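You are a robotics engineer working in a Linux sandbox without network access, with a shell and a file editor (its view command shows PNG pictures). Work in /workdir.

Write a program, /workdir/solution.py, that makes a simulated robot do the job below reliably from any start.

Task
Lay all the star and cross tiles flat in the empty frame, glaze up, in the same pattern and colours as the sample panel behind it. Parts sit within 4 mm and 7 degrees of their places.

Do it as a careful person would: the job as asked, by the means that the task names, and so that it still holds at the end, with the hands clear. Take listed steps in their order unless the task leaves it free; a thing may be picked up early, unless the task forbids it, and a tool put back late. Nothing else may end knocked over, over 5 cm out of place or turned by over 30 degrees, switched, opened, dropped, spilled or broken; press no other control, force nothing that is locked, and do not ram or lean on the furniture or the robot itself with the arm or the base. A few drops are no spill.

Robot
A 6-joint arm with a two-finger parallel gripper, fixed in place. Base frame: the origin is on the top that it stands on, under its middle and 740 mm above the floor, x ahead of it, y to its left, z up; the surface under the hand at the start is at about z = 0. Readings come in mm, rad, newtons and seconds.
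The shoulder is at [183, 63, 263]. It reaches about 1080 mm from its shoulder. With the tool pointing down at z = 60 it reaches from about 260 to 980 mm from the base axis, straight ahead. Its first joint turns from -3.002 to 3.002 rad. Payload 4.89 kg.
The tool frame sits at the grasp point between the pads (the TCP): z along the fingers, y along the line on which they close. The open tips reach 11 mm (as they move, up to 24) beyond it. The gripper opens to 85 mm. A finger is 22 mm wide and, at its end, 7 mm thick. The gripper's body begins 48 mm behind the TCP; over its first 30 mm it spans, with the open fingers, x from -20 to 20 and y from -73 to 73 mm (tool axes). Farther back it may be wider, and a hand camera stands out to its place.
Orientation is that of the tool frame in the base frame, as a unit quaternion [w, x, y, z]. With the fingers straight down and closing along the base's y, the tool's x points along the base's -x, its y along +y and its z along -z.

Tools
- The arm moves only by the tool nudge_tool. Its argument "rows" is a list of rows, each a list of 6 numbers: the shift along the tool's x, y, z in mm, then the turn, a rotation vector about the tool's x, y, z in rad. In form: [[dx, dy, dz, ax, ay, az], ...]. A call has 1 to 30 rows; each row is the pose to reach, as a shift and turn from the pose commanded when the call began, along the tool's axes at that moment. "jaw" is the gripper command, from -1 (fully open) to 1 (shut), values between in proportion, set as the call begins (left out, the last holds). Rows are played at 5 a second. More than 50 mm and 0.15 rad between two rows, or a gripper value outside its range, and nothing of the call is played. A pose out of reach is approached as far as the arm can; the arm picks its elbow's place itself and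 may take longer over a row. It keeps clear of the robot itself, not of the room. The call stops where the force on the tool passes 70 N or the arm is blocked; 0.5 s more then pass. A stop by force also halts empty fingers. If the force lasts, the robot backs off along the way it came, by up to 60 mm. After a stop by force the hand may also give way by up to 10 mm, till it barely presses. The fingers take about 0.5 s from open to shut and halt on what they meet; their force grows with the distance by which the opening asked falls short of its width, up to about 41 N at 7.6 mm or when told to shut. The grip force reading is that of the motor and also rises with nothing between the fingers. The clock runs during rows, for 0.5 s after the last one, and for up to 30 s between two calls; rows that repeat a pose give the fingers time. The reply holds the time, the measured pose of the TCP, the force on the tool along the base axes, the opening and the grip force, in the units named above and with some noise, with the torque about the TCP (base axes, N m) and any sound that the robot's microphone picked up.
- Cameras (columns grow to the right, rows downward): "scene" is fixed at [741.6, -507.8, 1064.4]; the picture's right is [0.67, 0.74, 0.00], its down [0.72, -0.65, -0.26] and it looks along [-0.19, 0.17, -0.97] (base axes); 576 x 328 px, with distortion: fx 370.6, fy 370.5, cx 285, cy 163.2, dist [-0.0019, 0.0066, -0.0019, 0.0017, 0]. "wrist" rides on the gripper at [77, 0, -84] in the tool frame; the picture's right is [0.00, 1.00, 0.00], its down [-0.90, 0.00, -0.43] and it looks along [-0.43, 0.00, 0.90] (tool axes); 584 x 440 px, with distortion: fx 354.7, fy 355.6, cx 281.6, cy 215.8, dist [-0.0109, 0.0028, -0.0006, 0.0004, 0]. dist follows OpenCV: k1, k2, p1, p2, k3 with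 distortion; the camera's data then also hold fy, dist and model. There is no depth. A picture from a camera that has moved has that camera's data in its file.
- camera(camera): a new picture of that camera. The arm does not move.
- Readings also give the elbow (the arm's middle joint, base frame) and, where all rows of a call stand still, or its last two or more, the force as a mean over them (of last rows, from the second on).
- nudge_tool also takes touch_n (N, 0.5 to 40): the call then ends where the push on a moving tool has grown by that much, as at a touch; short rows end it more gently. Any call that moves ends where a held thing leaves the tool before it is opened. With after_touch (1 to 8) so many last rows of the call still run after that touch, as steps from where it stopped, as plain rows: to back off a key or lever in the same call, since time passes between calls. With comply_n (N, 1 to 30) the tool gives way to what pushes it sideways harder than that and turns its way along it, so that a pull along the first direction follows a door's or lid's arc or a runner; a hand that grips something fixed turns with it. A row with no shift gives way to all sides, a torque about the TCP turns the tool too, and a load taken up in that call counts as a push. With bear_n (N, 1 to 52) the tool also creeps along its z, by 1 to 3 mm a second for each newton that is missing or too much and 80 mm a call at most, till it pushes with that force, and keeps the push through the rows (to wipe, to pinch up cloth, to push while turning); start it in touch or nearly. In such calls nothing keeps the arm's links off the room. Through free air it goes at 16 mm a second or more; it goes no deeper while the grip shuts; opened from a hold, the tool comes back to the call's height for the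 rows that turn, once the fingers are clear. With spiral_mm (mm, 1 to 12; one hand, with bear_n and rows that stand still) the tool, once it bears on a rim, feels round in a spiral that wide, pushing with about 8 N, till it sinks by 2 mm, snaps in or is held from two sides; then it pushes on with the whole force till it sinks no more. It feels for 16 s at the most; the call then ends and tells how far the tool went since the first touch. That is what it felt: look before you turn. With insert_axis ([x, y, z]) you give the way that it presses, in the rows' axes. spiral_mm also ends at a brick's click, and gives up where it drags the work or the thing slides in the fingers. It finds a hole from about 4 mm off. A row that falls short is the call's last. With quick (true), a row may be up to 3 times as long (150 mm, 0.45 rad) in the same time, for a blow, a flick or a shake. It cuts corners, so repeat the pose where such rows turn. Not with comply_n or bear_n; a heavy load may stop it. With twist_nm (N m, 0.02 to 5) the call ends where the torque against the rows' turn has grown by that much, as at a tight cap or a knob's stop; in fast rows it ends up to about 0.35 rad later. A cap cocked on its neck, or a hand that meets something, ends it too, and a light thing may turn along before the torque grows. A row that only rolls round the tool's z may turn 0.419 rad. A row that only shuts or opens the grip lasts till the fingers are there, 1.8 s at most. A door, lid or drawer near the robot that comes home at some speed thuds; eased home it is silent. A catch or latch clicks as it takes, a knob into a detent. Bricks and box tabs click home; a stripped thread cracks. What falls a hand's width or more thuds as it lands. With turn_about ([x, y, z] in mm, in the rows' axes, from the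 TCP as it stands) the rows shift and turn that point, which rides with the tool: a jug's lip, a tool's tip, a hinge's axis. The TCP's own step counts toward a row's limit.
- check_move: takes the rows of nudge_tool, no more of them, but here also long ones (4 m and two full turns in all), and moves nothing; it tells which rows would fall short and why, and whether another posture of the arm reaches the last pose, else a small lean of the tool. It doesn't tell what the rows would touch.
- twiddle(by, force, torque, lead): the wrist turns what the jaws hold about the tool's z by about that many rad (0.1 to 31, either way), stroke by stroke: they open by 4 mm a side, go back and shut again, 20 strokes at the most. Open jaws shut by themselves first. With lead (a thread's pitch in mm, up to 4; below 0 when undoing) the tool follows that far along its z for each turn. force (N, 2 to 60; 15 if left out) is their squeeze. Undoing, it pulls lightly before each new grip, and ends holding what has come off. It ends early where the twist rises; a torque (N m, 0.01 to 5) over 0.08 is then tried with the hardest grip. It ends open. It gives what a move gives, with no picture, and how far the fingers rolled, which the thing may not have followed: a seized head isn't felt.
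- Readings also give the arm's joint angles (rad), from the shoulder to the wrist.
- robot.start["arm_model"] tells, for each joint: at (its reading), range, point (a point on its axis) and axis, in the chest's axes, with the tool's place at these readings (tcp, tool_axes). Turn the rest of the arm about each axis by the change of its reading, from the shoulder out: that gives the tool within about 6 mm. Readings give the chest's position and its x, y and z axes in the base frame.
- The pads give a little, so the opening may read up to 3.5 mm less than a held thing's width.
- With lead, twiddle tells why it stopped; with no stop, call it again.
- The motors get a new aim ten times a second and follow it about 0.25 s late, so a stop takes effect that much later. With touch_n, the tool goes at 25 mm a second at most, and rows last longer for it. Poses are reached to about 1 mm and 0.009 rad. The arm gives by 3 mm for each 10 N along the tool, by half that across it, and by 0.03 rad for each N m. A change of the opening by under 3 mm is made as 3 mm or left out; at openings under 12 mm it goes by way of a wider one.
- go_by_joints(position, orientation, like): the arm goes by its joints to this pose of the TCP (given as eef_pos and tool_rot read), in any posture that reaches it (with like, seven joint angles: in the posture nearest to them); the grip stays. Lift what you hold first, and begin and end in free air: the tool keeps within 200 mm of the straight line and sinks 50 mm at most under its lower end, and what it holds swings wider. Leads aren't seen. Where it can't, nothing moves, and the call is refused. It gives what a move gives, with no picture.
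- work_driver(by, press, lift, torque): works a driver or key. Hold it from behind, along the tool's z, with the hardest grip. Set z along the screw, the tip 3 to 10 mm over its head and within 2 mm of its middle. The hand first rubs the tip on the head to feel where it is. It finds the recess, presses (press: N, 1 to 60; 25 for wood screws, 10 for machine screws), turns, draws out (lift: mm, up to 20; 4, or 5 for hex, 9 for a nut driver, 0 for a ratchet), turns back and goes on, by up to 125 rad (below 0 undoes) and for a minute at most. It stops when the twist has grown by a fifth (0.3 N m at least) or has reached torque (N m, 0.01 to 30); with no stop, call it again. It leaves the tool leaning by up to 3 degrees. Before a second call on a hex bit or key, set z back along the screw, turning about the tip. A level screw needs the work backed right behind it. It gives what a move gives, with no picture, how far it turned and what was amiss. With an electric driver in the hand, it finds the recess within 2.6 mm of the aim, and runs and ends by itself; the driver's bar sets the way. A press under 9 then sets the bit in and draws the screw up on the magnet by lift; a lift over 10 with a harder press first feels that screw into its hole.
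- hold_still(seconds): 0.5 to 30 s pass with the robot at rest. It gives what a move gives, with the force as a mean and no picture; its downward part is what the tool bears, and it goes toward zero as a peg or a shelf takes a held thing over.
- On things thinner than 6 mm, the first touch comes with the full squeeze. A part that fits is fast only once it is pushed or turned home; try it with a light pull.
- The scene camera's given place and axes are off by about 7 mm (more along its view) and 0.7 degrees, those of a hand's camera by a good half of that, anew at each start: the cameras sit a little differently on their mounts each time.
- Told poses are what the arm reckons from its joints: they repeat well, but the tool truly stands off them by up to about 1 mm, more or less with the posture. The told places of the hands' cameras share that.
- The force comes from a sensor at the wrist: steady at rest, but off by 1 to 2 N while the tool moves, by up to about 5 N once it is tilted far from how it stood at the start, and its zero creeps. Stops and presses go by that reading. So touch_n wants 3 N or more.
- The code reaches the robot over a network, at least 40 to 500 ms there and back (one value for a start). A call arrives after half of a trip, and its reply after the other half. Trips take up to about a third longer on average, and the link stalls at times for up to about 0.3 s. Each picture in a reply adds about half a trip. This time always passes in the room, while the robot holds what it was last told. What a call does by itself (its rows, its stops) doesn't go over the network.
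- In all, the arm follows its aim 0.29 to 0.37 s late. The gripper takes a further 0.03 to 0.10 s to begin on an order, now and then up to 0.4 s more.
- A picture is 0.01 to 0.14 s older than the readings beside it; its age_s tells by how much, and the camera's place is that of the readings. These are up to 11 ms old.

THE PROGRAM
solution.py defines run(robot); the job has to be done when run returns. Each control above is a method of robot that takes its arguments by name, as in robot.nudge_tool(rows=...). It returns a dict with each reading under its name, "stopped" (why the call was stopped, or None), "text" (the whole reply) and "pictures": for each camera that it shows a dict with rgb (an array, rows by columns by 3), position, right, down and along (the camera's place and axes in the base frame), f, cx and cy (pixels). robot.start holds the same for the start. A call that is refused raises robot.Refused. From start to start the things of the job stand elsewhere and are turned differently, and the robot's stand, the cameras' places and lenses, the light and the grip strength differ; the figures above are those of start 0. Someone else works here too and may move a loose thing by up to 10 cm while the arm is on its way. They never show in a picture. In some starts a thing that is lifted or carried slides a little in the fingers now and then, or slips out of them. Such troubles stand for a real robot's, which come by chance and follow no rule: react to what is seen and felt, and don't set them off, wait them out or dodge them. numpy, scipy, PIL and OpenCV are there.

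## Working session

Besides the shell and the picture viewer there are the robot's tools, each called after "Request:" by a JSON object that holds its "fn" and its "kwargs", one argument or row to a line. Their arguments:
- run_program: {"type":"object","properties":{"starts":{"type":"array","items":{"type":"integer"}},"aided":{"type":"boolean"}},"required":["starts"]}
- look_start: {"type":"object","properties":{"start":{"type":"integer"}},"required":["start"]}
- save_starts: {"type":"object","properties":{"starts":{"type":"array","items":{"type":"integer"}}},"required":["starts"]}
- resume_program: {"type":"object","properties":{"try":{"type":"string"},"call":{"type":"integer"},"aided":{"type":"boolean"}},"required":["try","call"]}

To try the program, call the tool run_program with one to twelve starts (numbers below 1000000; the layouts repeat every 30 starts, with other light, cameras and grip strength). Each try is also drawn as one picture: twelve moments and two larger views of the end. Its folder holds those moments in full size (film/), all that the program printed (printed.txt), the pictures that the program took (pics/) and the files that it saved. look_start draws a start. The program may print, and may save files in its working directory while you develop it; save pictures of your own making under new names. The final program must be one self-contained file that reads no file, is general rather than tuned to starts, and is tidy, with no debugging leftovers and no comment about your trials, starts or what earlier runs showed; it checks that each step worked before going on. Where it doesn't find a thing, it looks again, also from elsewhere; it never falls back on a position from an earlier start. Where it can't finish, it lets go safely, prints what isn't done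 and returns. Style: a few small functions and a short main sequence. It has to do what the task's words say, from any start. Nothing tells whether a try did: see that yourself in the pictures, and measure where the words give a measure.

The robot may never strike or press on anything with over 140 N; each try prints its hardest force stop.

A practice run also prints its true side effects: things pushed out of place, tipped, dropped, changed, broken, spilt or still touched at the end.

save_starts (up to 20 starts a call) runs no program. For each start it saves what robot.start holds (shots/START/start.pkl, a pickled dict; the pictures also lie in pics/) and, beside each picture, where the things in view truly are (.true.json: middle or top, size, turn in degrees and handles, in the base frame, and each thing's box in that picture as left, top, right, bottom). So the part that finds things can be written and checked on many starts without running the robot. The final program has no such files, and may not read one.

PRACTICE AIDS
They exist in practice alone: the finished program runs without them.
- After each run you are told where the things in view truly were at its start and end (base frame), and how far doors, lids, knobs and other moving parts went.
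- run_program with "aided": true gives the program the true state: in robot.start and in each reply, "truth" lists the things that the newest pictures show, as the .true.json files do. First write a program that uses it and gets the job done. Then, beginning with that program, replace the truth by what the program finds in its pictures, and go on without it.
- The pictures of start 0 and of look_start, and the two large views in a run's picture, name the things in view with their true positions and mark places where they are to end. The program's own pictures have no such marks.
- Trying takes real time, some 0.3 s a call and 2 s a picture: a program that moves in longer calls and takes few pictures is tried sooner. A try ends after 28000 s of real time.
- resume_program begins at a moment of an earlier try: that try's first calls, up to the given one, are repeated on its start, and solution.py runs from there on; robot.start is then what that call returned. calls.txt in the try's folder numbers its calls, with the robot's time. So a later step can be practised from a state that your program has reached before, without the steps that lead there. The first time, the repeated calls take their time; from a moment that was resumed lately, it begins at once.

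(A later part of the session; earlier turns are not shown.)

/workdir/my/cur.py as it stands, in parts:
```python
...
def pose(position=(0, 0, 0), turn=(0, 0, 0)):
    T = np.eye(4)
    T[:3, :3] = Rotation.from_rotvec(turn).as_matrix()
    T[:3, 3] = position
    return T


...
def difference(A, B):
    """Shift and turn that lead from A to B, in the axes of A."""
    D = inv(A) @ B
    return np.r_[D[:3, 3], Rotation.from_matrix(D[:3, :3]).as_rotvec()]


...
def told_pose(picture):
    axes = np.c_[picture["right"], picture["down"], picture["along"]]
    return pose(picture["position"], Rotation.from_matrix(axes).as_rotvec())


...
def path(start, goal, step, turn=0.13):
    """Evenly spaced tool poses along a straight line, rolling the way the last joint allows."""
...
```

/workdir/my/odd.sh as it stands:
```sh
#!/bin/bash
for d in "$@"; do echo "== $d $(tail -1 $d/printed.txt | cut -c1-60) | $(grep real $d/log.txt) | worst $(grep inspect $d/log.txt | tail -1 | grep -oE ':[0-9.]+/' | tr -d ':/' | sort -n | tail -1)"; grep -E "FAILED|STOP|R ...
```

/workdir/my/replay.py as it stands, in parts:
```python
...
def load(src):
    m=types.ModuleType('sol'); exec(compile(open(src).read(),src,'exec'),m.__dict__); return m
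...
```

View /workdir/runs/031_start90/film.png

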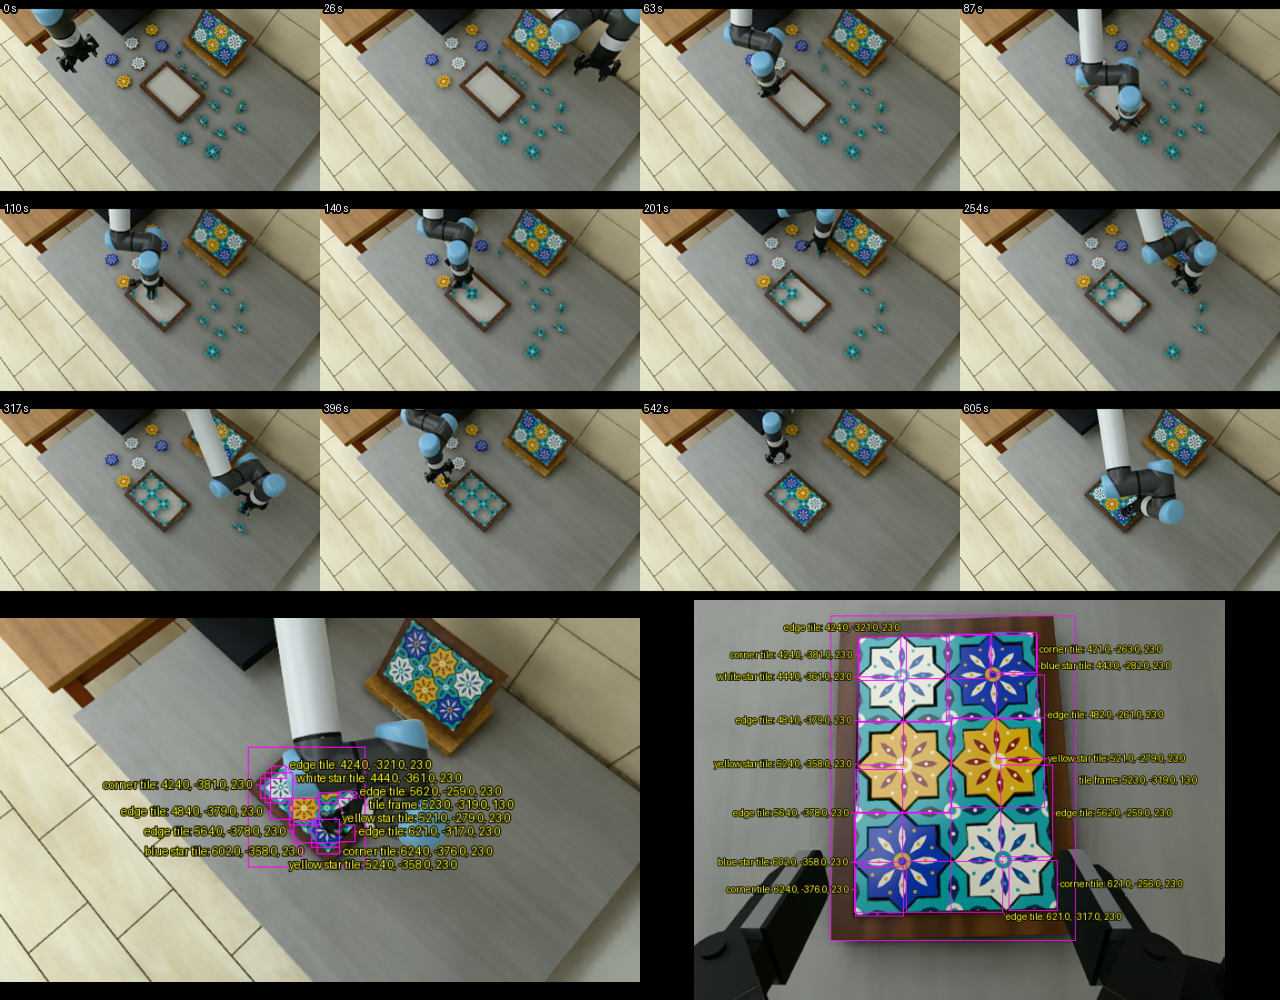

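Request:
{"fn": "run_program", "kwargs": {
  "starts": [94,99,100,103,105,107,108,109,126,129,132,135]
}}

```text
start 94: the program ran to its end; ended at 547 s after 336 calls; force stops 0; side effects: none; picture: runs/033_start94/film.png
truly, at the start (base frame, mm): tile frame middle [533.0, -269.0, 13.0], turned 2.0 degrees; corner tile middle [424.0, -64.0, 7.0], turned -15.0 degrees; corner tile middle [503.0, -87.0, 7.0], turned -135.0 degrees; corner tile middle [648.0, -129.0, 7.0], turned 7.0 degrees; corner tile middle [589.0, -40.0, 7.0], turned -35.0 degrees; edge tile middle [744.0, -220.0, 7.0], turned 8.0 degrees; edge tile middle [756.0, -128.0, 7.0], turned -11.0 degrees; edge tile middle [757.0, -22.0, 7.0], turned 14.0 degrees; edge tile middle [852.0, -226.0, 7.0], turned -8.0 degrees; edge tile middle [892.0, -116.0, 7.0], turned 19.0 degrees; edge tile middle [862.0, -37.0, 7.0], turned 13.0 degrees; white star tile middle [205.0, -186.0, 7.0], turned 2.0 degrees; yellow star tile middle [313.0, -351.0, 7.0], turned -24.0 degrees; blue star tile middle [322.0, -55.0, 7.0], turned 18.0 degrees; blue star tile middle [173.0, -289.0, 7.0], turned -11.0 degrees; yellow star tile middle [205.0, -82.0, 7.0], turned 5.0 degrees
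truly, at the end (base frame, mm): tile frame middle [533.0, -269.0, 13.0], turned 2.0 degrees; corner tile middle [631.0, -207.0, 23.0], turned -178.0 degrees; corner tile middle [636.0, -326.0, 23.0], turned 92.0 degrees; corner tile middle [435.0, -334.0, 23.0], turned 2.0 degrees; corner tile middle [430.0, -214.0, 23.0], turned -88.0 degrees; edge tile middle [434.0, -274.0, 23.0], turned -88.0 degrees; edge tile middle [496.0, -332.0, 23.0], turned 2.0 degrees; edge tile middle [575.0, -328.0, 23.0], turned 3.0 degrees; edge tile middle [491.0, -211.0, 23.0], turned -178.0 degrees; edge tile middle [571.0, -208.0, 23.0], turned -178.0 degrees; edge tile middle [633.0, -266.0, 23.0], turned 92.0 degrees; white star tile middle [454.0, -313.0, 23.0], turned 2.0 degrees; yellow star tile middle [531.0, -230.0, 23.0], turned 2.0 degrees; blue star tile middle [615.0, -307.0, 23.0], turned 2.0 degrees; blue star tile middle [452.0, -234.0, 23.0], turned 47.0 degrees; yellow star tile middle [535.0, -311.0, 23.0], turned 2.0 degrees
All tiles lie in the frame as in the sample.

start 99: the program ran to its end; ended at 645 s after 346 calls; force stops 0; side effects: none; picture: runs/033_start99/film.png
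truly, at the start (base frame, mm): tile frame middle [184.0, 566.0, 13.0], turned 45.0 degrees; corner tile middle [9.0, 603.0, 7.0], turned 41.0 degrees; corner tile middle [28.0, 677.0, 7.0], turned 24.0 degrees; corner tile middle [107.0, 682.0, 7.0], turned 37.0 degrees; corner tile middle [113.0, 762.0, 7.0], turned 55.0 degrees; edge tile middle [344.0, 715.0, 7.0], turned 25.0 degrees; edge tile middle [279.0, 795.0, 7.0], turned 57.0 degrees; edge tile middle [184.0, 817.0, 7.0], turned 41.0 degrees; edge tile middle [431.0, 823.0, 7.0], turned 75.0 degrees; edge tile middle [351.0, 874.0, 7.0], turned 37.0 degrees; edge tile middle [208.0, 974.0, 7.0], turned 27.0 degrees; white star tile middle [-73.0, 354.0, 7.0], turned 49.0 degrees; yellow star tile middle [103.0, 356.0, 7.0], turned 38.0 degrees; blue star tile middle [-80.0, 526.0, 7.0], turned 55.0 degrees; blue star tile middle [1.0, 270.0, 7.0], turned 30.0 degrees; yellow star tile middle [-193.0, 573.0, 7.0], turned 105.0 degrees
truly, at the end (base frame, mm): tile frame middle [184.0, 566.0, 13.0], turned 45.0 degrees; corner tile middle [297.0, 595.0, 23.0], turned 136.0 degrees; corner tile middle [211.0, 680.0, 23.0], turned -136.0 degrees; corner tile middle [156.0, 451.0, 23.0], turned 44.0 degrees; corner tile middle [70.0, 539.0, 23.0], turned -45.0 degrees; edge tile middle [113.0, 495.0, 23.0], turned -45.0 degrees; edge tile middle [113.0, 580.0, 23.0], turned -135.0 degrees; edge tile middle [197.0, 496.0, 23.0], turned 45.0 degrees; edge tile middle [170.0, 636.0, 23.0], turned -135.0 degrees; edge tile middle [255.0, 553.0, 23.0], turned 45.0 degrees; edge tile middle [254.0, 636.0, 23.0], turned 134.0 degrees; white star tile middle [155.0, 481.0, 23.0], turned 0.0 degrees; yellow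 star tile middle [155.0, 594.0, 23.0], turned 45.0 degrees; blue star tile middle [269.0, 594.0, 23.0], turned 0.0 degrees; blue star tile middle [99.0, 538.0, 23.0], turned 45.0 degrees; yellow star tile middle [211.0, 539.0, 23.0], turned 45.0 degrees
All tiles lie in the frame as in the sample.

start 100: the program ran to its end; ended at 649 s after 355 calls; force stops 0; side effects: none; picture: runs/033_start100/film.png
truly, at the start (base frame, mm): tile frame middle [524.0, 210.0, 13.0], turned 0.0 degrees; corner tile middle [435.0, 396.0, 7.0], turned 3.0 degrees; corner tile middle [489.0, 384.0, 7.0], turned 0.0 degrees; corner tile middle [546.0, 395.0, 7.0], turned -163.0 degrees; corner tile middle [629.0, 379.0, 7.0], turned 126.0 degrees; edge tile middle [741.0, 246.0, 7.0], turned -10.0 degrees; edge tile middle [750.0, 313.0, 7.0], turned 10.0 degrees; edge tile middle [720.0, 389.0, 7.0], turned 171.0 degrees; edge tile middle [865.0, 258.0, 7.0], turned -30.0 degrees; edge tile middle [868.0, 338.0, 7.0], turned 5.0 degrees; edge tile middle [747.0, 500.0, 7.0], turned -18.0 degrees; white star tile middle [185.0, 256.0, 7.0], turned 8.0 degrees; blue star tile middle [329.0, 398.0, 7.0], turned 5.0 degrees; blue star tile middle [205.0, 73.0, 7.0], turned 13.0 degrees; yellow star tile middle [215.0, 402.0, 7.0], turned -8.0 degrees; white star tile middle [291.0, 285.0, 7.0], turned 8.0 degrees
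truly, at the end (base frame, mm): tile frame middle [524.0, 210.0, 13.0], turned 0.0 degrees; corner tile middle [423.0, 148.0, 23.0], turned 0.0 degrees; corner tile middle [625.0, 149.0, 23.0], turned 90.0 degrees; corner tile middle [624.0, 270.0, 23.0], turned 180.0 degrees; corner tile middle [423.0, 269.0, 23.0], turned -91.0 degrees; edge tile middle [424.0, 209.0, 23.0], turned -90.0 degrees; edge tile middle [484.0, 150.0, 23.0], turned 1.0 degrees; edge tile middle [563.0, 150.0, 23.0], turned 0.0 degrees; edge tile middle [485.0, 270.0, 23.0], turned -179.0 degrees; edge tile middle [564.0, 271.0, 23.0], turned -180.0 degrees; edge tile middle [624.0, 211.0, 23.0], turned 90.0 degrees; white star tile middle [444.0, 170.0, 23.0], turned -44.0 degrees; yellow star tile middle [524.0, 252.0, 23.0], turned 1.0 degrees; blue star tile middle [605.0, 170.0, 23.0], turned -45.0 degrees; blue star tile middle [443.0, 249.0, 23.0], turned 45.0 degrees; yellow star tile middle [523.0, 169.0, 23.0], turned -45.0 degrees
All tiles lie in the frame as in the sample.

start 103: the program ran to its end; ended at 580 s after 319 calls; force stops 0; side effects: none; picture: runs/033_start103/film.png
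truly, at the start (base frame, mm): tile frame middle [193.0, 563.0, 13.0], turned 47.0 degrees; corner tile middle [-7.0, 654.0, 7.0], turned 36.0 degrees; corner tile middle [70.0, 640.0, 7.0], turned -66.0 degrees; corner tile middle [95.0, 706.0, 7.0], turned 32.0 degrees; corner tile middle [122.0, 768.0, 7.0], turned 69.0 degrees; edge tile middle [329.0, 724.0, 7.0], turned 46.0 degrees; edge tile middle [266.0, 783.0, 7.0], turned 24.0 degrees; edge tile middle [203.0, 864.0, 7.0], turned 69.0 degrees; edge tile middle [447.0, 814.0, 7.0], turned 62.0 degrees; edge tile middle [402.0, 872.0, 7.0], turned 54.0 degrees; edge tile middle [314.0, 943.0, 7.0], turned 42.0 degrees; white star tile middle [-75.0, 356.0, 7.0], turned 58.0 degrees; yellow star tile middle [95.0, 349.0, 7.0], turned 19.0 degrees; blue star tile middle [-97.0, 554.0, 7.0], turned 86.0 degrees; blue star tile middle [85.0, 205.0, 7.0], turned 50.0 degrees; yellow star tile middle [-177.0, 449.0, 7.0], turned 42.0 degrees
truly, at the end (base frame, mm): tile frame middle [193.0, 563.0, 13.0], turned 47.0 degrees; corner tile middle [219.0, 678.0, 23.0], turned -133.0 degrees; corner tile middle [306.0, 594.0, 23.0], turned 137.0 degrees; corner tile middle [169.0, 447.0, 23.0], turned 47.0 degrees; corner tile middle [80.0, 532.0, 23.0], turned -44.0 degrees; edge tile middle [125.0, 490.0, 23.0], turned -44.0 degrees; edge tile middle [211.0, 492.0, 23.0], turned 47.0 degrees; edge tile middle [265.0, 552.0, 23.0], turned 47.0 degrees; edge tile middle [122.0, 575.0, 23.0], turned -133.0 degrees; edge tile middle [177.0, 633.0, 23.0], turned -134.0 degrees; edge tile middle [261.0, 635.0, 23.0], turned 137.0 degrees; white star tile middle [168.0, 476.0, 23.0], turned 47.0 degrees; yellow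 star tile middle [164.0, 591.0, 23.0], turned 1.0 degrees; blue star tile middle [277.0, 594.0, 23.0], turned 47.0 degrees; blue star tile middle [109.0, 532.0, 23.0], turned 91.0 degrees; yellow star tile middle [222.0, 534.0, 23.0], turned 2.0 degrees
All tiles lie in the frame as in the sample.

start 105: the program ran to its end; ended at 537 s after 353 calls; force stops 0; side effects: none; picture: runs/033_start105/film.png
truly, at the start (base frame, mm): tile frame middle [305.0, 528.0, 13.0], turned 93.0 degrees; corner tile middle [156.0, 403.0, 7.0], turned 104.0 degrees; corner tile middle [158.0, 487.0, 7.0], turned 98.0 degrees; corner tile middle [154.0, 570.0, 7.0], turned 107.0 degrees; corner tile middle [136.0, 677.0, 7.0], turned 98.0 degrees; edge tile middle [354.0, 757.0, 7.0], turned 96.0 degrees; edge tile middle [288.0, 727.0, 7.0], turned 90.0 degrees; edge tile middle [197.0, 742.0, 7.0], turned 85.0 degrees; edge tile middle [297.0, 905.0, 7.0], turned 91.0 degrees; edge tile middle [216.0, 849.0, 7.0], turned 74.0 degrees; edge tile middle [54.0, 794.0, 7.0], turned 72.0 degrees; white star tile middle [294.0, 187.0, 7.0], turned 90.0 degrees; yellow star tile middle [503.0, 362.0, 7.0], turned 81.0 degrees; blue star tile middle [179.0, 316.0, 7.0], turned 88.0 degrees; blue star tile middle [425.0, 170.0, 7.0], turned 66.0 degrees; yellow star tile middle [191.0, 164.0, 7.0], turned 106.0 degrees
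truly, at the end (base frame, mm): tile frame middle [305.0, 528.0, 13.0], turned 93.0 degrees; corner tile middle [239.0, 625.0, 23.0], turned -87.0 degrees; corner tile middle [359.0, 632.0, 23.0], turned -177.0 degrees; corner tile middle [372.0, 432.0, 23.0], turned 93.0 degrees; corner tile middle [250.0, 425.0, 23.0], turned 4.0 degrees; edge tile middle [247.0, 485.0, 23.0], turned -87.0 degrees; edge tile middle [311.0, 429.0, 23.0], turned 3.0 degrees; edge tile middle [367.0, 492.0, 23.0], turned 93.0 degrees; edge tile middle [299.0, 628.0, 23.0], turned -176.0 degrees; edge tile middle [362.0, 572.0, 23.0], turned 94.0 degrees; edge tile middle [243.0, 565.0, 23.0], turned -87.0 degrees; white star tile middle [350.0, 451.0, 23.0], turned 139.0 degrees; yellow star tile middle [266.0, 526.0, 23.0], turned 93.0 degrees; blue star tile middle [338.0, 611.0, 23.0], turned 94.0 degrees; blue star tile middle [270.0, 447.0, 23.0], turned 93.0 degrees; yellow star tile middle [345.0, 532.0, 23.0], turned 138.0 degrees
All tiles lie in the frame as in the sample.

start 107: the program ran to its end; ended at 634 s after 394 calls; force stops 0; side effects: none; picture: runs/033_start107/film.png
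truly, at the start (base frame, mm): tile frame middle [536.0, -261.0, 13.0], turned 0.0 degrees; corner tile middle [410.0, -64.0, 7.0], turned 4.0 degrees; corner tile middle [499.0, -44.0, 7.0], turned 153.0 degrees; corner tile middle [568.0, -55.0, 7.0], turned 8.0 degrees; corner tile middle [566.0, -126.0, 7.0], turned 4.0 degrees; edge tile middle [751.0, -217.0, 7.0], turned 28.0 degrees; edge tile middle [731.0, -114.0, 7.0], turned -6.0 degrees; edge tile middle [723.0, -13.0, 7.0], turned 23.0 degrees; edge tile middle [877.0, -187.0, 7.0], turned 10.0 degrees; edge tile middle [891.0, -119.0, 7.0], turned 1.0 degrees; edge tile middle [905.0, -49.0, 7.0], turned -14.0 degrees; white star tile middle [207.0, -187.0, 7.0], turned -3.0 degrees; yellow star tile middle [323.0, -387.0, 7.0], turned -14.0 degrees; blue star tile middle [314.0, -49.0, 7.0], turned 9.0 degrees; blue star tile middle [177.0, -330.0, 7.0], turned 1.0 degrees; yellow star tile middle [192.0, -64.0, 7.0], turned -1.0 degrees
truly, at the end (base frame, mm): tile frame middle [536.0, -261.0, 13.0], turned 0.0 degrees; corner tile middle [436.0, -199.0, 23.0], turned -89.0 degrees; corner tile middle [636.0, -201.0, 23.0], turned 180.0 degrees; corner tile middle [636.0, -321.0, 23.0], turned 90.0 degrees; corner tile middle [436.0, -320.0, 23.0], turned 0.0 degrees; edge tile middle [436.0, -261.0, 23.0], turned -90.0 degrees; edge tile middle [498.0, -320.0, 23.0], turned -1.0 degrees; edge tile middle [577.0, -320.0, 23.0], turned 0.0 degrees; edge tile middle [496.0, -200.0, 23.0], turned 180.0 degrees; edge tile middle [576.0, -201.0, 23.0], turned 180.0 degrees; edge tile middle [636.0, -260.0, 23.0], turned 90.0 degrees; white star tile middle [457.0, -301.0, 23.0], turned 45.0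 degrees; yellow star tile middle [536.0, -219.0, 23.0], turned 0.0 degrees; blue star tile middle [616.0, -299.0, 23.0], turned 0.0 degrees; blue star tile middle [457.0, -221.0, 23.0], turned 45.0 degrees; yellow star tile middle [537.0, -301.0, 23.0], turned -1.0 degrees
All tiles lie in the frame as in the sample.

start 108: the program ran to its end; ended at 559 s after 358 calls; force stops 0; side effects: none; picture: runs/033_start108/film.png
truly, at the start (base frame, mm): tile frame middle [192.0, 553.0, 13.0], turned 44.0 degrees; corner tile middle [-2.0, 588.0, 7.0], turned 71.0 degrees; corner tile middle [27.0, 655.0, 7.0], turned 49.0 degrees; corner tile middle [107.0, 684.0, 7.0], turned -108.0 degrees; corner tile middle [152.0, 752.0, 7.0], turned -15.0 degrees; edge tile middle [301.0, 748.0, 7.0], turned 39.0 degrees; edge tile middle [248.0, 783.0, 7.0], turned 44.0 degrees; edge tile middle [166.0, 892.0, 7.0], turned 37.0 degrees; edge tile middle [434.0, 806.0, 7.0], turned -147.0 degrees; edge tile middle [352.0, 834.0, 7.0], turned 28.0 degrees; edge tile middle [283.0, 945.0, 7.0], turned -125.0 degrees; white star tile middle [-74.0, 364.0, 7.0], turned 53.0 degrees; blue star tile middle [-75.0, 527.0, 7.0], turned 67.0 degrees; yellow star tile middle [-200.0, 432.0, 7.0], turned 29.0 degrees; white star tile middle [1.0, 437.0, 7.0], turned 57.0 degrees; cross tile middle [381.0, 670.0, 7.0], turned 135.0 degrees
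truly, at the end (base frame, mm): tile frame middle [192.0, 553.0, 13.0], turned 44.0 degrees; corner tile middle [223.0, 666.0, 23.0], turned -137.0 degrees; corner tile middle [307.0, 579.0, 23.0], turned 134.0 degrees; corner tile middle [161.0, 439.0, 23.0], turned 44.0 degrees; corner tile middle [77.0, 527.0, 23.0], turned -46.0 degrees; edge tile middle [119.0, 484.0, 23.0], turned -46.0 degrees; edge tile middle [205.0, 482.0, 23.0], turned 44.0 degrees; edge tile middle [262.0, 537.0, 23.0], turned 44.0 degrees; edge tile middle [178.0, 624.0, 23.0], turned -137.0 degrees; edge tile middle [121.0, 569.0, 23.0], turned -136.0 degrees; edge tile middle [263.0, 621.0, 23.0], turned 133.0 degrees; white star tile middle [162.0, 467.0, 23.0], turned 44.0 degrees; yellow star tile middle [164.0, 581.0, 23.0], turned 44.0 degrees; blue star tile middle [276.0, 578.0, 23.0], turned 44.0 degrees; blue star tile middle [107.0, 526.0, 23.0], turned 44.0 degrees; yellow star tile middle [220.0, 524.0, 23.0], turned -1.0 degrees
All tiles lie in the frame as in the sample.

start 109: the program ran to its end; ended at 570 s after 351 calls; force stops 0; side effects: none; picture: runs/033_start109/film.png
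truly, at the start (base frame, mm): tile frame middle [249.0, -488.0, 13.0], turned -91.0 degrees; corner tile middle [457.0, -363.0, 7.0], turned -88.0 degrees; corner tile middle [400.0, -424.0, 7.0], turned 178.0 degrees; corner tile middle [469.0, -478.0, 7.0], turned -87.0 degrees; corner tile middle [402.0, -591.0, 7.0], turned 72.0 degrees; edge tile middle [298.0, -709.0, 7.0], turned -87.0 degrees; edge tile middle [374.0, -708.0, 7.0], turned -106.0 degrees; edge tile middle [506.0, -694.0, 7.0], turned -94.0 degrees; edge tile middle [293.0, -855.0, 7.0], turned -87.0 degrees; edge tile middle [381.0, -836.0, 7.0], turned -105.0 degrees; edge tile middle [462.0, -846.0, 7.0], turned -90.0 degrees; white star tile middle [301.0, -142.0, 7.0], turned -88.0 degrees; yellow star tile middle [144.0, -267.0, 7.0], turned -92.0 degrees; blue star tile middle [431.0, -268.0, 7.0], turned -87.0 degrees; blue star tile middle [183.0, -160.0, 7.0], turned -99.0 degrees; yellow star tile middle [429.0, -153.0, 7.0], turned -80.0 degrees
truly, at the end (base frame, mm): tile frame middle [249.0, -488.0, 13.0], turned -91.0 degrees; corner tile middle [306.0, -589.0, 23.0], turned 90.0 degrees; corner tile middle [187.0, -588.0, 23.0], turned -1.0 degrees; corner tile middle [189.0, -387.0, 23.0], turned -91.0 degrees; corner tile middle [311.0, -388.0, 23.0], turned 179.0 degrees; edge tile middle [249.0, -388.0, 23.0], turned 179.0 degrees; edge tile middle [189.0, -447.0, 23.0], turned -91.0 degrees; edge tile middle [188.0, -528.0, 23.0], turned -91.0 degrees; edge tile middle [308.0, -528.0, 23.0], turned 90.0 degrees; edge tile middle [309.0, -448.0, 23.0], turned 89.0 degrees; edge tile middle [247.0, -589.0, 23.0], turned -1.0 degrees; white star tile middle [209.0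, -407.0, 23.0], turned -136.0 degrees; yellow star tile middle [208.0, -487.0, 23.0], turned -46.0 degrees; blue star tile middle [208.0, -567.0, 23.0], turned -136.0 degrees; blue star tile middle [290.0, -408.0, 23.0], turned -91.0 degrees; yellow star tile middle [289.0, -487.0, 23.0], turned -136.0 degrees
All tiles lie in the frame as in the sample.

start 126: the program ran to its end; ended at 709 s after 364 calls; force stops 0; side effects: none; picture: runs/033_start126/film.png
truly, at the start (base frame, mm): tile frame middle [215.0, 541.0, 13.0], turned 51.0 degrees; corner tile middle [-3.0, 616.0, 7.0], turned 41.0 degrees; corner tile middle [69.0, 611.0, 7.0], turned 40.0 degrees; corner tile middle [54.0, 694.0, 7.0], turned 69.0 degrees; corner tile middle [110.0, 775.0, 7.0], turned 39.0 degrees; edge tile middle [339.0, 708.0, 7.0], turned 24.0 degrees; edge tile middle [258.0, 794.0, 7.0], turned 37.0 degrees; edge tile middle [189.0, 838.0, 7.0], turned 31.0 degrees; edge tile middle [413.0, 782.0, 7.0], turned -124.0 degrees; edge tile middle [377.0, 860.0, 7.0], turned 68.0 degrees; edge tile middle [191.0, 955.0, 7.0], turned 28.0 degrees; white star tile middle [-84.0, 352.0, 7.0], turned 49.0 degrees; yellow star tile middle [82.0, 367.0, 7.0], turned -118.0 degrees; blue star tile middle [-104.0, 561.0, 7.0], turned 34.0 degrees; blue star tile middle [127.0, 259.0, 7.0], turned 55.0 degrees; yellow star tile middle [-154.0, 451.0, 7.0], turned 61.0 degrees
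truly, at the end (base frame, mm): tile frame middle [215.0, 541.0, 13.0], turned 51.0 degrees; corner tile middle [233.0, 657.0, 23.0], turned -129.0 degrees; corner tile middle [326.0, 581.0, 23.0], turned 140.0 degrees; corner tile middle [197.0, 426.0, 23.0], turned 51.0 degrees; corner tile middle [105.0, 502.0, 23.0], turned -39.0 degrees; edge tile middle [152.0, 464.0, 23.0], turned -39.0 degrees; edge tile middle [236.0, 472.0, 23.0], turned 50.0 degrees; edge tile middle [287.0, 534.0, 23.0], turned 51.0 degrees; edge tile middle [144.0, 548.0, 23.0], turned -129.0 degrees; edge tile middle [195.0, 610.0, 23.0], turned -129.0 degrees; edge tile middle [278.0, 619.0, 23.0], turned 141.0 degrees; white star tile middle [195.0, 454.0, 23.0], turned 5.0 degrees; yellow star tile middle [185.0, 566.0, 23.0], turned -129.0 degrees; blue star tile middle [135.0, 504.0, 23.0], turned 6.0 degrees; blue star tile middle [297.0, 578.0, 23.0], turned 51.0 degrees; yellow star tile middle [247.0, 515.0, 23.0], turned 6.0 degrees
All tiles lie in the frame as in the sample.

start 129: the program ran to its end; ended at 733 s after 480 calls; force stops 0; side effects: none; picture: runs/033_start129/film.png
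truly, at the start (base frame, mm): tile frame middle [184.0, 566.0, 13.0], turned 45.0 degrees; corner tile middle [9.0, 603.0, 7.0], turned 41.0 degrees; corner tile middle [28.0, 677.0, 7.0], turned 24.0 degrees; corner tile middle [107.0, 682.0, 7.0], turned 37.0 degrees; corner tile middle [113.0, 762.0, 7.0], turned 55.0 degrees; edge tile middle [344.0, 715.0, 7.0], turned 25.0 degrees; edge tile middle [279.0, 795.0, 7.0], turned 57.0 degrees; edge tile middle [183.0, 817.0, 7.0], turned 41.0 degrees; edge tile middle [430.0, 823.0, 7.0], turned 75.0 degrees; edge tile middle [351.0, 874.0, 7.0], turned 37.0 degrees; edge tile middle [207.0, 974.0, 7.0], turned 27.0 degrees; white star tile middle [-73.0, 354.0, 7.0], turned 49.0 degrees; yellow star tile middle [103.0, 356.0, 7.0], turned 38.0 degrees; blue star tile middle [-80.0, 526.0, 7.0], turned 55.0 degrees; blue star tile middle [0.0, 270.0, 7.0], turned 30.0 degrees; yellow star tile middle [-193.0, 573.0, 7.0], turned 105.0 degrees
truly, at the end (base frame, mm): tile frame middle [184.0, 566.0, 13.0], turned 45.0 degrees; corner tile middle [298.0, 593.0, 23.0], turned 135.0 degrees; corner tile middle [212.0, 679.0, 23.0], turned -135.0 degrees; corner tile middle [156.0, 452.0, 23.0], turned 45.0 degrees; corner tile middle [70.0, 538.0, 23.0], turned -44.0 degrees; edge tile middle [113.0, 496.0, 23.0], turned -45.0 degrees; edge tile middle [114.0, 580.0, 23.0], turned -135.0 degrees; edge tile middle [197.0, 494.0, 23.0], turned 44.0 degrees; edge tile middle [170.0, 636.0, 23.0], turned -135.0 degrees; edge tile middle [255.0, 636.0, 23.0], turned 135.0 degrees; edge tile middle [255.0, 551.0, 23.0], turned 44.0 degrees; white star tile middle [156.0, 481.0, 23.0], turned 45.0 degrees; yellow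 star tile middle [155.0, 594.0, 23.0], turned 45.0 degrees; blue star tile middle [269.0, 594.0, 23.0], turned 45.0 degrees; blue star tile middle [99.0, 538.0, 23.0], turned 0.0 degrees; yellow star tile middle [213.0, 536.0, 23.0], turned 45.0 degrees
All tiles lie in the frame as in the sample.

start 132: the program ran to its end; ended at 585 s after 336 calls; force stops 0; side effects: none; picture: runs/033_start132/film.png
truly, at the start (base frame, mm): tile frame middle [356.0, 524.0, 13.0], turned 95.0 degrees; corner tile middle [146.0, 428.0, 7.0], turned -57.0 degrees; corner tile middle [167.0, 489.0, 7.0], turned 96.0 degrees; corner tile middle [174.0, 567.0, 7.0], turned -146.0 degrees; corner tile middle [209.0, 671.0, 7.0], turned 77.0 degrees; edge tile middle [291.0, 747.0, 7.0], turned -57.0 degrees; edge tile middle [207.0, 764.0, 7.0], turned 87.0 degrees; edge tile middle [145.0, 713.0, 7.0], turned 99.0 degrees; edge tile middle [362.0, 858.0, 7.0], turned 84.0 degrees; edge tile middle [243.0, 888.0, 7.0], turned 113.0 degrees; edge tile middle [10.0, 754.0, 7.0], turned 79.0 degrees; white star tile middle [294.0, 188.0, 7.0], turned 99.0 degrees; yellow star tile middle [435.0, 308.0, 7.0], turned 99.0 degrees; blue star tile middle [415.0, 165.0, 7.0], turned 63.0 degrees; yellow star tile middle [145.0, 169.0, 7.0], turned 118.0 degrees; white star tile middle [299.0, 316.0, 7.0], turned 99.0 degrees
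truly, at the end (base frame, mm): tile frame middle [356.0, 524.0, 13.0], turned 95.0 degrees; corner tile middle [287.0, 618.0, 23.0], turned -85.0 degrees; corner tile middle [408.0, 629.0, 23.0], turned -174.0 degrees; corner tile middle [306.0, 419.0, 23.0], turned 6.0 degrees; corner tile middle [426.0, 429.0, 23.0], turned 96.0 degrees; edge tile middle [366.0, 423.0, 23.0], turned 5.0 degrees; edge tile middle [300.0, 479.0, 23.0], turned -85.0 degrees; edge tile middle [421.0, 490.0, 23.0], turned 95.0 degrees; edge tile middle [294.0, 558.0, 23.0], turned -85.0 degrees; edge tile middle [413.0, 569.0, 23.0], turned 95.0 degrees; edge tile middle [348.0, 623.0, 23.0], turned -176.0 degrees; white star tile middle [404.0, 448.0, 23.0], turned 140.0 degrees; yellow star tile middle [317.0, 520.0, 23.0], turned 140.0 degrees; blue star tile middle [389.0, 606.0, 23.0], turned 95.0 degrees; blue star tile middle [326.0, 442.0, 23.0], turned 94.0 degrees; yellow star tile middle [396.0, 527.0, 23.0], turned 140.0 degrees
All tiles lie in the frame as in the sample.

start 135: the program ran to its end; ended at 530 s after 335 calls; force stops 0; side effects: none; picture: runs/033_start135/film.png
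truly, at the start (base frame, mm): tile frame middle [305.0, 528.0, 13.0], turned 93.0 degrees; corner tile middle [156.0, 403.0, 7.0], turned 104.0 degrees; corner tile middle [158.0, 487.0, 7.0], turned 98.0 degrees; corner tile middle [154.0, 570.0, 7.0], turned 107.0 degrees; corner tile middle [136.0, 677.0, 7.0], turned 98.0 degrees; edge tile middle [354.0, 757.0, 7.0], turned 96.0 degrees; edge tile middle [288.0, 727.0, 7.0], turned 90.0 degrees; edge tile middle [197.0, 742.0, 7.0], turned 85.0 degrees; edge tile middle [297.0, 905.0, 7.0], turned 91.0 degrees; edge tile middle [216.0, 849.0, 7.0], turned 74.0 degrees; edge tile middle [54.0, 794.0, 7.0], turned 72.0 degrees; white star tile middle [294.0, 187.0, 7.0], turned 90.0 degrees; yellow star tile middle [503.0, 362.0, 7.0], turned 81.0 degrees; blue star tile middle [179.0, 316.0, 7.0], turned 88.0 degrees; blue star tile middle [425.0, 170.0, 7.0], turned 66.0 degrees; yellow star tile middle [191.0, 164.0, 7.0], turned 106.0 degrees
truly, at the end (base frame, mm): tile frame middle [305.0, 528.0, 13.0], turned 93.0 degrees; corner tile middle [240.0, 625.0, 23.0], turned -86.0 degrees; corner tile middle [359.0, 632.0, 23.0], turned -177.0 degrees; corner tile middle [371.0, 432.0, 23.0], turned 92.0 degrees; corner tile middle [250.0, 425.0, 23.0], turned 2.0 degrees; edge tile middle [248.0, 484.0, 23.0], turned -87.0 degrees; edge tile middle [311.0, 428.0, 23.0], turned 3.0 degrees; edge tile middle [367.0, 492.0, 23.0], turned 94.0 degrees; edge tile middle [299.0, 628.0, 23.0], turned -176.0 degrees; edge tile middle [362.0, 572.0, 23.0], turned 94.0 degrees; edge tile middle [244.0, 565.0, 23.0], turned -87.0 degrees; white star tile middle [349.0, 451.0, 23.0], turned 138.0 degrees; yellow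 star tile middle [266.0, 526.0, 23.0], turned 93.0 degrees; blue star tile middle [339.0, 610.0, 23.0], turned 94.0 degrees; blue star tile middle [271.0, 447.0, 23.0], turned 94.0 degrees; yellow star tile middle [344.0, 530.0, 23.0], turned 138.0 degrees
All tiles lie in the frame as in the sample.
```

```bash
cd /workdir && W=170 my/odd.sh runs/033_*
```

```text
== runs/033_start100 All tiles lie in the frame as in the sample. | [355 649s] real 897 cpu 30 | worst 2.0
== runs/033_start103 All tiles lie in the frame as in the sample. | [319 579s] real 796 cpu 28 | worst 1.9
== runs/033_start105 All tiles lie in the frame as in the sample. | [353 537s] real 792 cpu 29 | worst 2.2
== runs/033_start107 All tiles lie in the frame as in the sample. | [394 634s] real 875 cpu 32 | worst 1.7
== runs/033_start108 All tiles lie in the frame as in the sample. | [358 558s] real 810 cpu 33 | worst 1.8
[164 266s]   grasp FAILED [163.4 895.4  78.8]
[166 268s] CLOSE edge@[178.6 875.8  14. ] y37.4 s0.0 -> None
[294 466s] STOP row 5: the held thing left the tool [27.0, 408.2, 61.7] [0.4, -0.3, 0.0] 63.2
[295 467s]   LAY FAILED 12 63.2
[297 468s] LOOK_FOR [ 27.1 408.3  61.6] {'white': 1} -> {} ['blue@[ 11.5 275.9  14. ] y7.9 s0.0', 'white@[-49.8 375.2  14. ] y7.5 s0.0']
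== runs/033_start109 All tiles lie in the frame as in the sample. | [351 570s] real 837 cpu 30 | worst 1.7
== runs/033_start126 All tiles lie in the frame as in the sample. | [364 708s] real 952 cpu 31 | worst 1.5
== runs/033_start129 All tiles lie in the frame as in the sample. | [480 733s] real 1030 cpu 52 | worst 1.7
[212 309s] STOP row 10: touch [155.6, 536.0, 44.6] [-0.2, 1.3, 0.7] 51.5
[279 424s] FRAME REFOUND True [184.1 565.1  -0. ] 44.55
[284 435s] CLOSE edge@[265.9 539.   30. ] y44.0 s0.0 -> edge@[268.9 538.6  30. ] y44.3 s0.0
[289 443s] STOP row 4: the held thing left the tool [252.1, 553.3, 88.7] [-0.5, 0.3, -0.5] 0.0
[290 444s]   LAY FAILED 5 0.0
[292 446s] LOOK_FOR [252.1 553.4  88.6] {'edge': 1} -> {} ['edge@[212.4 483.9  30. ] y45.1 s0.0', 'edge@@[258.7 537.7  19.5] low5.0 tip90 down-90 n-45']
[300 455s] FALLEN edge@@[258.7 536.9  19.5] low5.0 tip90 down-90 n-45 -> edge@@[258.3 540.1  30.5] low16.0 tip90 down-90 n-44
[313 487s] FALLEN edge@@[323.9 465.5  14.7] low0.1 tip90 down-90 n-46 -> edge@@[323.9 465.5  14.5] low0.0 tip90 down-90 n-46
[321 508s] LOOK_FOR [314.3 474.9 107.5] {'edge': 1} -> {} ['edge@[318.7 471.   14. ] y43.6 s0.0']
[421 657s] CLOSE blue@[ -2.4 269.9  14. ] y29.3 s0.0 -> blue@[  0.6 270.6  14. ] y29.2 s0.0
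[436 682s] STOP row 5: the held thing left the tool [66.0, 448.0, 61.2] [-0.3, -0.1, -0.8] 63.2
[437 683s]   LAY FAILED 15 63.2
[439 684s] LOOK_FOR [ 65.7 447.8  61. ] {'blue': 1} -> {} ['blue@[ 32.9 371.7  14. ] y12.9 s0.0']
== runs/033_start132 All tiles lie in the frame as in the sample. | [336 585s] real 839 cpu 29 | worst 2.6
== runs/033_start135 All tiles lie in the frame as in the sample. | [335 530s] real 772 cpu 28 | worst 2.0
== runs/033_start94 All tiles lie in the frame as in the sample. | [336 547s] real 768 cpu 29 | worst 2.0
== runs/033_start99 All tiles lie in the frame as in the sample. | [346 645s] real 911 cpu 30 | worst 1.8
```

```bash
cd /workdir && sed -n '1,4p' runs/033_start129/log.txt | cut -c1-200; awk -F'[][ ]' '$2>=195 && $2<=345' runs/033_start129/log.txt | cut -c1-190; grep inspect runs/033_start129/log.txt | cut -c1-260
```

```text
[8 15s] calib [ 7.3 -2.2  3.  -0.1  5.5  6.1] [184.1 566.3   0. ] 44.52 0.96 4
[10 17s] sample [ -3.  310.3 131.8  62.    0.3   0. ] ['white', 'yellow', 'blue', 'blue', 'yellow', 'white']
[20 36s] survey 18 {}
[26 46s]   grasp cost 0.0 w 9.7 got 9.8 tilt 0 direct True [ 92.4 678.8  32. ]
[195 283s]   held [ 0.4 -0.5 -0.  -0.   0.   0.1] 21.4
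[201 292s] edge@[296.7 785.5  14. ] y56.9 s0.0 -> 8 ok 8:0.8/0.3
[207 301s]   grasp cost 0.0 w 52.3 got 51.5 tilt 0 direct True [437.3 595.1  25.5]
[209 304s]   held [ 3.   2.4 -0.   0.  -0.  -0.4] 51.5
[212 309s] STOP stopped in row 10: the force on the tool changed by as much as was asked; the commanded pose now lies on the r [155.6, 536.0, 44.6] [-0.2, 1.3, 0.7] 51.5
[216 313s] cross@[436.6 594.8  14. ] y48.7 s0.0 -> 10 ok 10:2.3/0.1
[223 327s]   grasp cost 16.9 w 21.4 got 21.1 tilt 18 direct False [350.9 875.6  28.8]
[226 336s]   set aside edge@[297.3 837.2  15.5] y44.2 s0.2
[226 336s] edge@[361.9 858.3  14. ] y36.7 s0.0 -> 5 OPEN 10:2.3/0.1
[232 345s]   grasp cost 0.0 w 21.4 got 21.1 tilt 0 direct True [279.9 856.6  28.6]
[234 347s]   held [ 0.5 -0.5 -0.  -0.  -0.  -0.2] 21.1
[240 356s] edge@[297.3 837.2  15.5] y44.2 s0.2 -> 5 ok 1:2.3/0.0 5:0.4/0.2 10:2.3/0.1
[246 366s]   grasp cost 0.0 w 52.3 got 51.5 tilt 0 direct True [500.  734.5  25.7]
[248 370s]   held [ 0.4 -0.5 -0.   0.   0.  -0.8] 51.5
[254 378s] cross@[500.2 734.5  14. ] y26.7 s0.0 -> 11 ok 1:2.3/0.0 2:2.6/0.2 4:2.7/0.7 8:3.6/0.0 10:2.3/0.1 11:1.4/0.2
[257 386s] edge@[101.1 595.7  30. ] y-135.4 s0.0 -> 8 ok 1:2.3/0.0 2:2.6/0.2 4:2.7/0.7 8:0.7/0.1 10:2.0/0.2
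[260 393s] edge@[214.  482.2  30. ] y45.4 s0.0 -> 4 ok 1:2.3/0.0 2:2.6/0.2 4:1.3/0.7 5:2.1/0.1
[262 396s] corner@[217.4 704.9  30. ] y-135.2 s0.0 -> 2 ok 2:0.6/0.2 5:2.1/0.1
[268 406s]   grasp cost 2.9 w 21.4 got 21.4 tilt 0 direct True [425.3 824.7  29.5]
[271 414s]   held [-0.4 -0.2 -0.  -0.   0.   0.1] 21.4
[279 424s] FRAME REFOUND True [184.1 565.1  -0. ] 44.55
[279 424s] edge@[447.2 817.2  14. ] y74.6 s0.0 -> 7 ok 5:3.2/0.5 7:0.6/0.4 11:3.1/0.3
[281 427s] cross@[210.3 595.2  30. ] y44.3 s0.0 -> 11 ok 4:2.0/0.4 5:3.2/0.5 11:1.9/0.2
[284 435s] CLOSE edge@[265.9 539.   30. ] y44.0 s0.0 -> edge@[268.9 538.6  30. ] y44.3 s0.0
[288 442s]   grasp cost 0.0 w 21.4 got 21.4 tilt 0 direct True [252.2 556.   44.7]
[289 443s] STOP stopped in row 4: the held thing left the tool; the commanded pose is now the measured one [252.1, 553.3, 88.7] [-0.5, 0.3, -0.5] 0.0
[290 444s]   LAY FAILED 5 0.0
[292 446s] LOOK_FOR [252.1 553.4  88.6] {'edge': 1} -> {} ['edge@[212.4 483.9  30. ] y45.1 s0.0', 'edge@@[258.7 537.7  19.5] low5.0 tip90 down-90 n-45']
[292 446s] edge@[265.9 539.   30. ] y44.0 s0.0 -> 5 OPEN 4:2.9/0.6 11:2.1/0.2
[296 450s] inspect 10 0:1.6/0.0 1:1.3/0.1 2:0.4/0.3 3:0.9/1.1 4:1.5/0.8 7:0.9/0.3 8:1.1/0.2 9:1.9/0.6 10:1.5/0.0 11:1.5/0.0
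[300 455s]     fit 16.0 edge@@[258.3 540.1  30.5] low16.0 tip90 down-90 n-44 0.77
[300 455s]     fit None edge@@[258.3 540.   31.1] low16.1 tip90 down-89 n-44 0.72
[300 455s]     fit 16.0 edge@@[258.3 540.   30.5] low16.0 tip90 down-90 n-44 0.77
[300 455s]     fit None edge@@[258.2 539.9  31. ] low16.0 tip90 down-89 n-44 0.72
[300 455s] FALLEN edge@@[258.7 536.9  19.5] low5.0 tip90 down-90 n-45 -> edge@@[258.3 540.1  30.5] low16.0 tip90 down-90 n-44
[300 455s]   CAN TOPPLE False
[305 471s]   grasp cost 0.0 w 14.0 got 14.0 tilt 0 direct False [258.5 540.1  67.3]
[308 480s]   set aside edge@@[323.9 465.5  14.7] low0.1 tip90 down-90 n-46
[313 487s]     fit 0.0 edge@@[323.8 465.5  14.5] low0.0 tip90 down-90 n-47 0.89
[313 487s]     fit None edge@@[323.8 465.4  14. ] low-0.5 tip90 down-90 n-46 0.85
[313 487s]     fit 0.0 edge@@[323.9 465.5  14.5] low0.0 tip90 down-90 n-46 0.89
[313 487s]     fit None edge@@[323.8 465.5  13.9] low-0.7 tip91 down-90 n-46 0.85
[313 487s] FALLEN edge@@[323.9 465.5  14.7] low0.1 tip90 down-90 n-46 -> edge@@[323.9 465.5  14.5] low0.0 tip90 down-90 n-46
[313 487s]   CAN TOPPLE True
[321 508s] LOOK_FOR [314.3 474.9 107.5] {'edge': 1} -> {} ['edge@[318.7 471.   14. ] y43.6 s0.0']
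[327 517s]   grasp cost 1.9 w 21.4 got 21.4 tilt 0 direct True [302.  487.9  29.1]
[329 521s]   held [-0.3 -0.4 -0.  -0.   0.  -0.1] 21.4
[335 529s] edge@[318.7 471.   14. ] y43.6 s0.0 -> 6 ok 6:0.7/0.1
[341 540s]   grasp cost 20.7 w 21.4 got 21.4 tilt 33 direct False [207.9 972.4  29.4]
[344 549s]   set aside edge@[247.3 833.5  15.4] y14.4 s0.1
[344 549s] edge@[216.5 957.3  14. ] y26.5 s0.0 -> 5 OPEN 
[52 83s] inspect 0 0:3.2/0.8 1:2.5/0.3
[106 152s] inspect 2 0:1.9/0.2 1:0.6/0.1 3:2.5/1.1
[143 203s] inspect 3 0:1.9/0.2 1:0.6/0.1 2:3.1/1.2 3:0.9/1.0
[296 450s] inspect 10 0:1.6/0.0 1:1.3/0.1 2:0.4/0.3 3:0.9/1.1 4:1.5/0.8 7:0.9/0.3 8:1.1/0.2 9:1.9/0.6 10:1.5/0.0 11:1.5/0.0
[443 688s] inspect 15 0:0.5/0.0 1:0.3/0.3 2:0.6/0.4 3:2.0/1.3 4:0.8/0.8 5:0.5/0.5 6:0.4/0.0 7:1.3/0.0 8:2.1/0.0 9:0.6/0.1 10:1.4/0.1 11:1.5/0.1 12:1.1/0.2 14:0.7/0.1 16:0.6/0.1 17:0.2/0.3
[480 733s] inspect 18 0:1.4/0.2 1:0.5/0.2 2:0.6/0.4 3:1.0/0.9 4:1.1/0.9 5:0.6/0.6 6:0.7/0.1 7:1.5/0.2 8:1.7/0.2 9:1.5/0.4 10:1.7/0.2 11:1.0/0.2 12:0.4/0.2 13:1.3/0.2 14:0.2/0.1 15:1.2/0.1 16:0.3/0.0 17:0.5/0.5
```

```bash
cd /workdir && cat > my/t55.py <<'E'
import sys,glob,pickle,numpy as np
sys.path.insert(0,'my'); import replay
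np.set_printoptions(suppress=True,precision=2,linewidth=220)
m=replay.load('my/cur.py')
for d in sorted(glob.glob('runs/03[13]_*')):
    st,calls=pickle.load(open(d+'/rec.pkl','rb'))
    P=lambda r:m.pose(r['eef_pos'],m.Rotation.from_quat(np.roll(r['tool_rot'],-1)).as_rotvec())
    cam=m.inv(P(st))@m.told_pose({k:np.array(v) for k,v in st['pictures']['wrist'].items() if k in('right','down','along','position')})
    ds=[];ages=[];dts=[]
    for i,(n,k,o) in enumerate(calls):
        if n=='camera' and k['camera']=='wrist' and calls[i-1][0]=='nudge_tool':
            p=o['pictures']['wrist']; T=m.told_pose(p)@m.inv(cam); df=m.difference(P(calls[i-1][2]),T)
            ds.append([np.linalg.norm(df[:3]),1e3*np.linalg.norm(df[3:])]); ages.append(p.get('age_s',-1))
    t=[float(l.split()[1]) for l in open(d+'/calls.txt')]
    dts=[t[i]-t[i-1] for i,c in enumerate(calls) if c[0]=='camera' and i]
    ds=np.array(ds)
    cal=[l for l in open(d+'/log.txt') if 'calib' in l]
    print(d[5:],'dt',np.median(dts).round(2),'age',np.median(ages),'move med',np.median(ds,0),'max',ds.max(0),'first4',ds[:4,0],ds[:4,1],cal[0].split('calib')[1].split(']')[0] if cal else '') if len(ds)>4 else 0
E
python my/t55.py
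```

```text
031_start101 dt 0.2 age 0.0325 move med [0.65 2.61] max [1.19 6.33] first4 [1.01 0.59 0.31 1.04] [2.12 2.22 2.26 3.18]  [ 3.4  1.   1.6  0.1  1.2 12. 
031_start104 dt 0.1 age 0.037 move med [0.54 1.95] max [1.34 4.15] first4 [0.88 0.73 0.58 0.83] [2.31 1.29 0.9  3.45]  [-2.1 -0.2 -1.2  5.3  1.8 -2.4
031_start106 dt 0.2 age 0.04 move med [0.53 2.18] max [1.17 5.81] first4 [0.41 0.39 0.72 0.94] [2.49 2.89 3.09 2.83]  [-0.4 -2.   3.  -7.3 -4.6  4.5
031_start76 dt 0.1 age 0.04 move med [0.4  2.19] max [0.77 6.56] first4 [0.21 0.34 0.5  0.71] [1.32 3.17 2.47 2.97]  [-1.2  1.1  6.2  1.8 -1.7  0.4
031_start90 dt 0.1 age 0.035 move med [0.68 1.7 ] max [1.19 4.62] first4 [0.22 0.76 0.64 0.96] [1.4  1.71 1.17 0.57]  [ 4.3  1.1  0.4 -0.2 -6.9  5.3
031_start91 dt 0.1 age 0.027 move med [0.39 1.62] max [0.94 4.71] first4 [0.32 0.15 0.35 0.45] [1.92 1.99 1.41 1.56]  [ 1.2  2.2 -7.  -2.  -3.1  1. 
031_start92 dt 0.3 age 0.081 move med [0.42 2.53] max [1.03 5.26] first4 [0.16 0.44 1.03 0.52] [2.91 3.07 2.91 4.07]  [-1.4  0.7  3.1  5.5 -4.4 -8. 
031_start93 dt 0.1 age 0.029 move med [0.66 2.83] max [1.55 5.39] first4 [1.08 0.5  0.42 1.12] [3.91 1.51 2.02 2.83]  [ 0.7  0.7  2.2 -1.2  4.8 -8.6
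031_start95 dt 0.2 age 0.083 move med [0.75 1.82] max [2.05 4.86] first4 [0.67 0.78 0.78 1.35] [1.81 1.4  1.11 1.42]  [0.2 1.2 4.3 3.2 6.2 6.3
031_start96 dt 0.1 age 0.036 move med [0.54 2.04] max [0.98 4.47] first4 [0.44 0.28 0.47 0.91] [1.23 1.   2.   1.34]  [ -5.    1.3  -0.6 -12.8   2.9   0.5
031_start97 dt 0.1 age 0.1145 move med [0.56 2.65] max [1.17 4.74] first4 [0.31 0.62 0.69 0.47] [2.14 1.91 4.31 2.72]  [ 1.8  0.8  1.4 -5.7  7.  -2.9
033_start100 dt 0.3 age 0.03 move med [0.75 2.  ] max [1.65 7.69] first4 [1.21 0.52 0.74 0.85] [2.83 1.61 2.32 1.84]  [ 0.1 -4.3 -8.3 -5.6 -0.9 -0.4
033_start103 dt 0.2 age 0.032 move med [0.52 2.29] max [1.05 4.77] first4 [0.54 0.28 0.75 0.86] [2.22 1.48 1.99 1.86]  [-3.6 -3.2 -5.  -4.1  5.5 -0.4
033_start105 dt 0.1 age 0.036 move med [0.45 1.87] max [1.18 4.76] first4 [0.68 0.41 0.32 0.85] [1.75 2.25 1.51 2.82]  [-0.8 -4.4  7.3  1.1  5.1  1.1
033_start107 dt 0.1 age 0.029 move med [0.51 1.64] max [1.47 6.26] first4 [0.36 0.39 0.3  0.86] [2.2  2.21 0.84 2.  ]  [-0.1 -2.  -0.4  2.3  1.1 -3.6
033_start108 dt 0.1 age 0.039 move med [0.64 2.05] max [1.44 4.57] first4 [0.52 0.3  0.79 0.54] [2.68 1.12 3.35 3.92]  [ 0.1 -0.6 -0.4 -0.4 -3.2  0.6
033_start109 dt 0.1 age 0.028 move med [0.49 1.78] max [1.16 3.7 ] first4 [0.51 0.27 0.75 1.1 ] [1.2  2.42 1.52 1.27]  [-2.4 -0.4  8.2  7.2 -4.   0.4
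033_start126 dt 0.4 age 0.036 move med [0.48 1.95] max [1.11 4.53] first4 [0.6  0.15 1.04 0.56] [0.93 3.35 0.87 1.68]  [ 0.2  2.4 -4.4  1.   0.9 -1.8
033_start129 dt 0.0 age 0.101 move med [0.31 4.35] max [0.8  7.29] first4 [0.62 0.35 0.46 0.56] [3.67 1.53 2.65 4.01]  [ 7.3 -2.2  3.  -0.1  5.5  6.1
033_start132 dt 0.2 age 0.041 move med [0.58 2.55] max [1.48 6.59] first4 [0.5  0.14 0.31 0.62] [2.07 1.17 0.9  1.98]  [  2.   -1.9  -9.4  -1.4   4.5 -12.1
033_start135 dt 0.1 age 0.125 move med [0.52 1.98] max [1.03 3.61] first4 [0.54 0.21 0.41 0.75] [1.93 3.43 2.42 1.87]  [-0.7  1.2  1.3 -3.2  5.3 -3.3
033_start94 dt 0.1 age 0.031 move med [0.53 1.55] max [0.91 3.11] first4 [0.13 0.53 0.35 0.48] [2.29 1.32 1.95 1.06]  [ 3.5  6.6 -8.6  7.5  0.8 -1. 
033_start99 dt 0.4 age 0.0315 move med [0.76 1.79] max [1.25 5.93] first4 [0.26 0.59 0.55 0.78] [1.63 1.42 2.07 2.52]  [-1.2 -3.  -1.3  2.9 -0.4 -0.6
```

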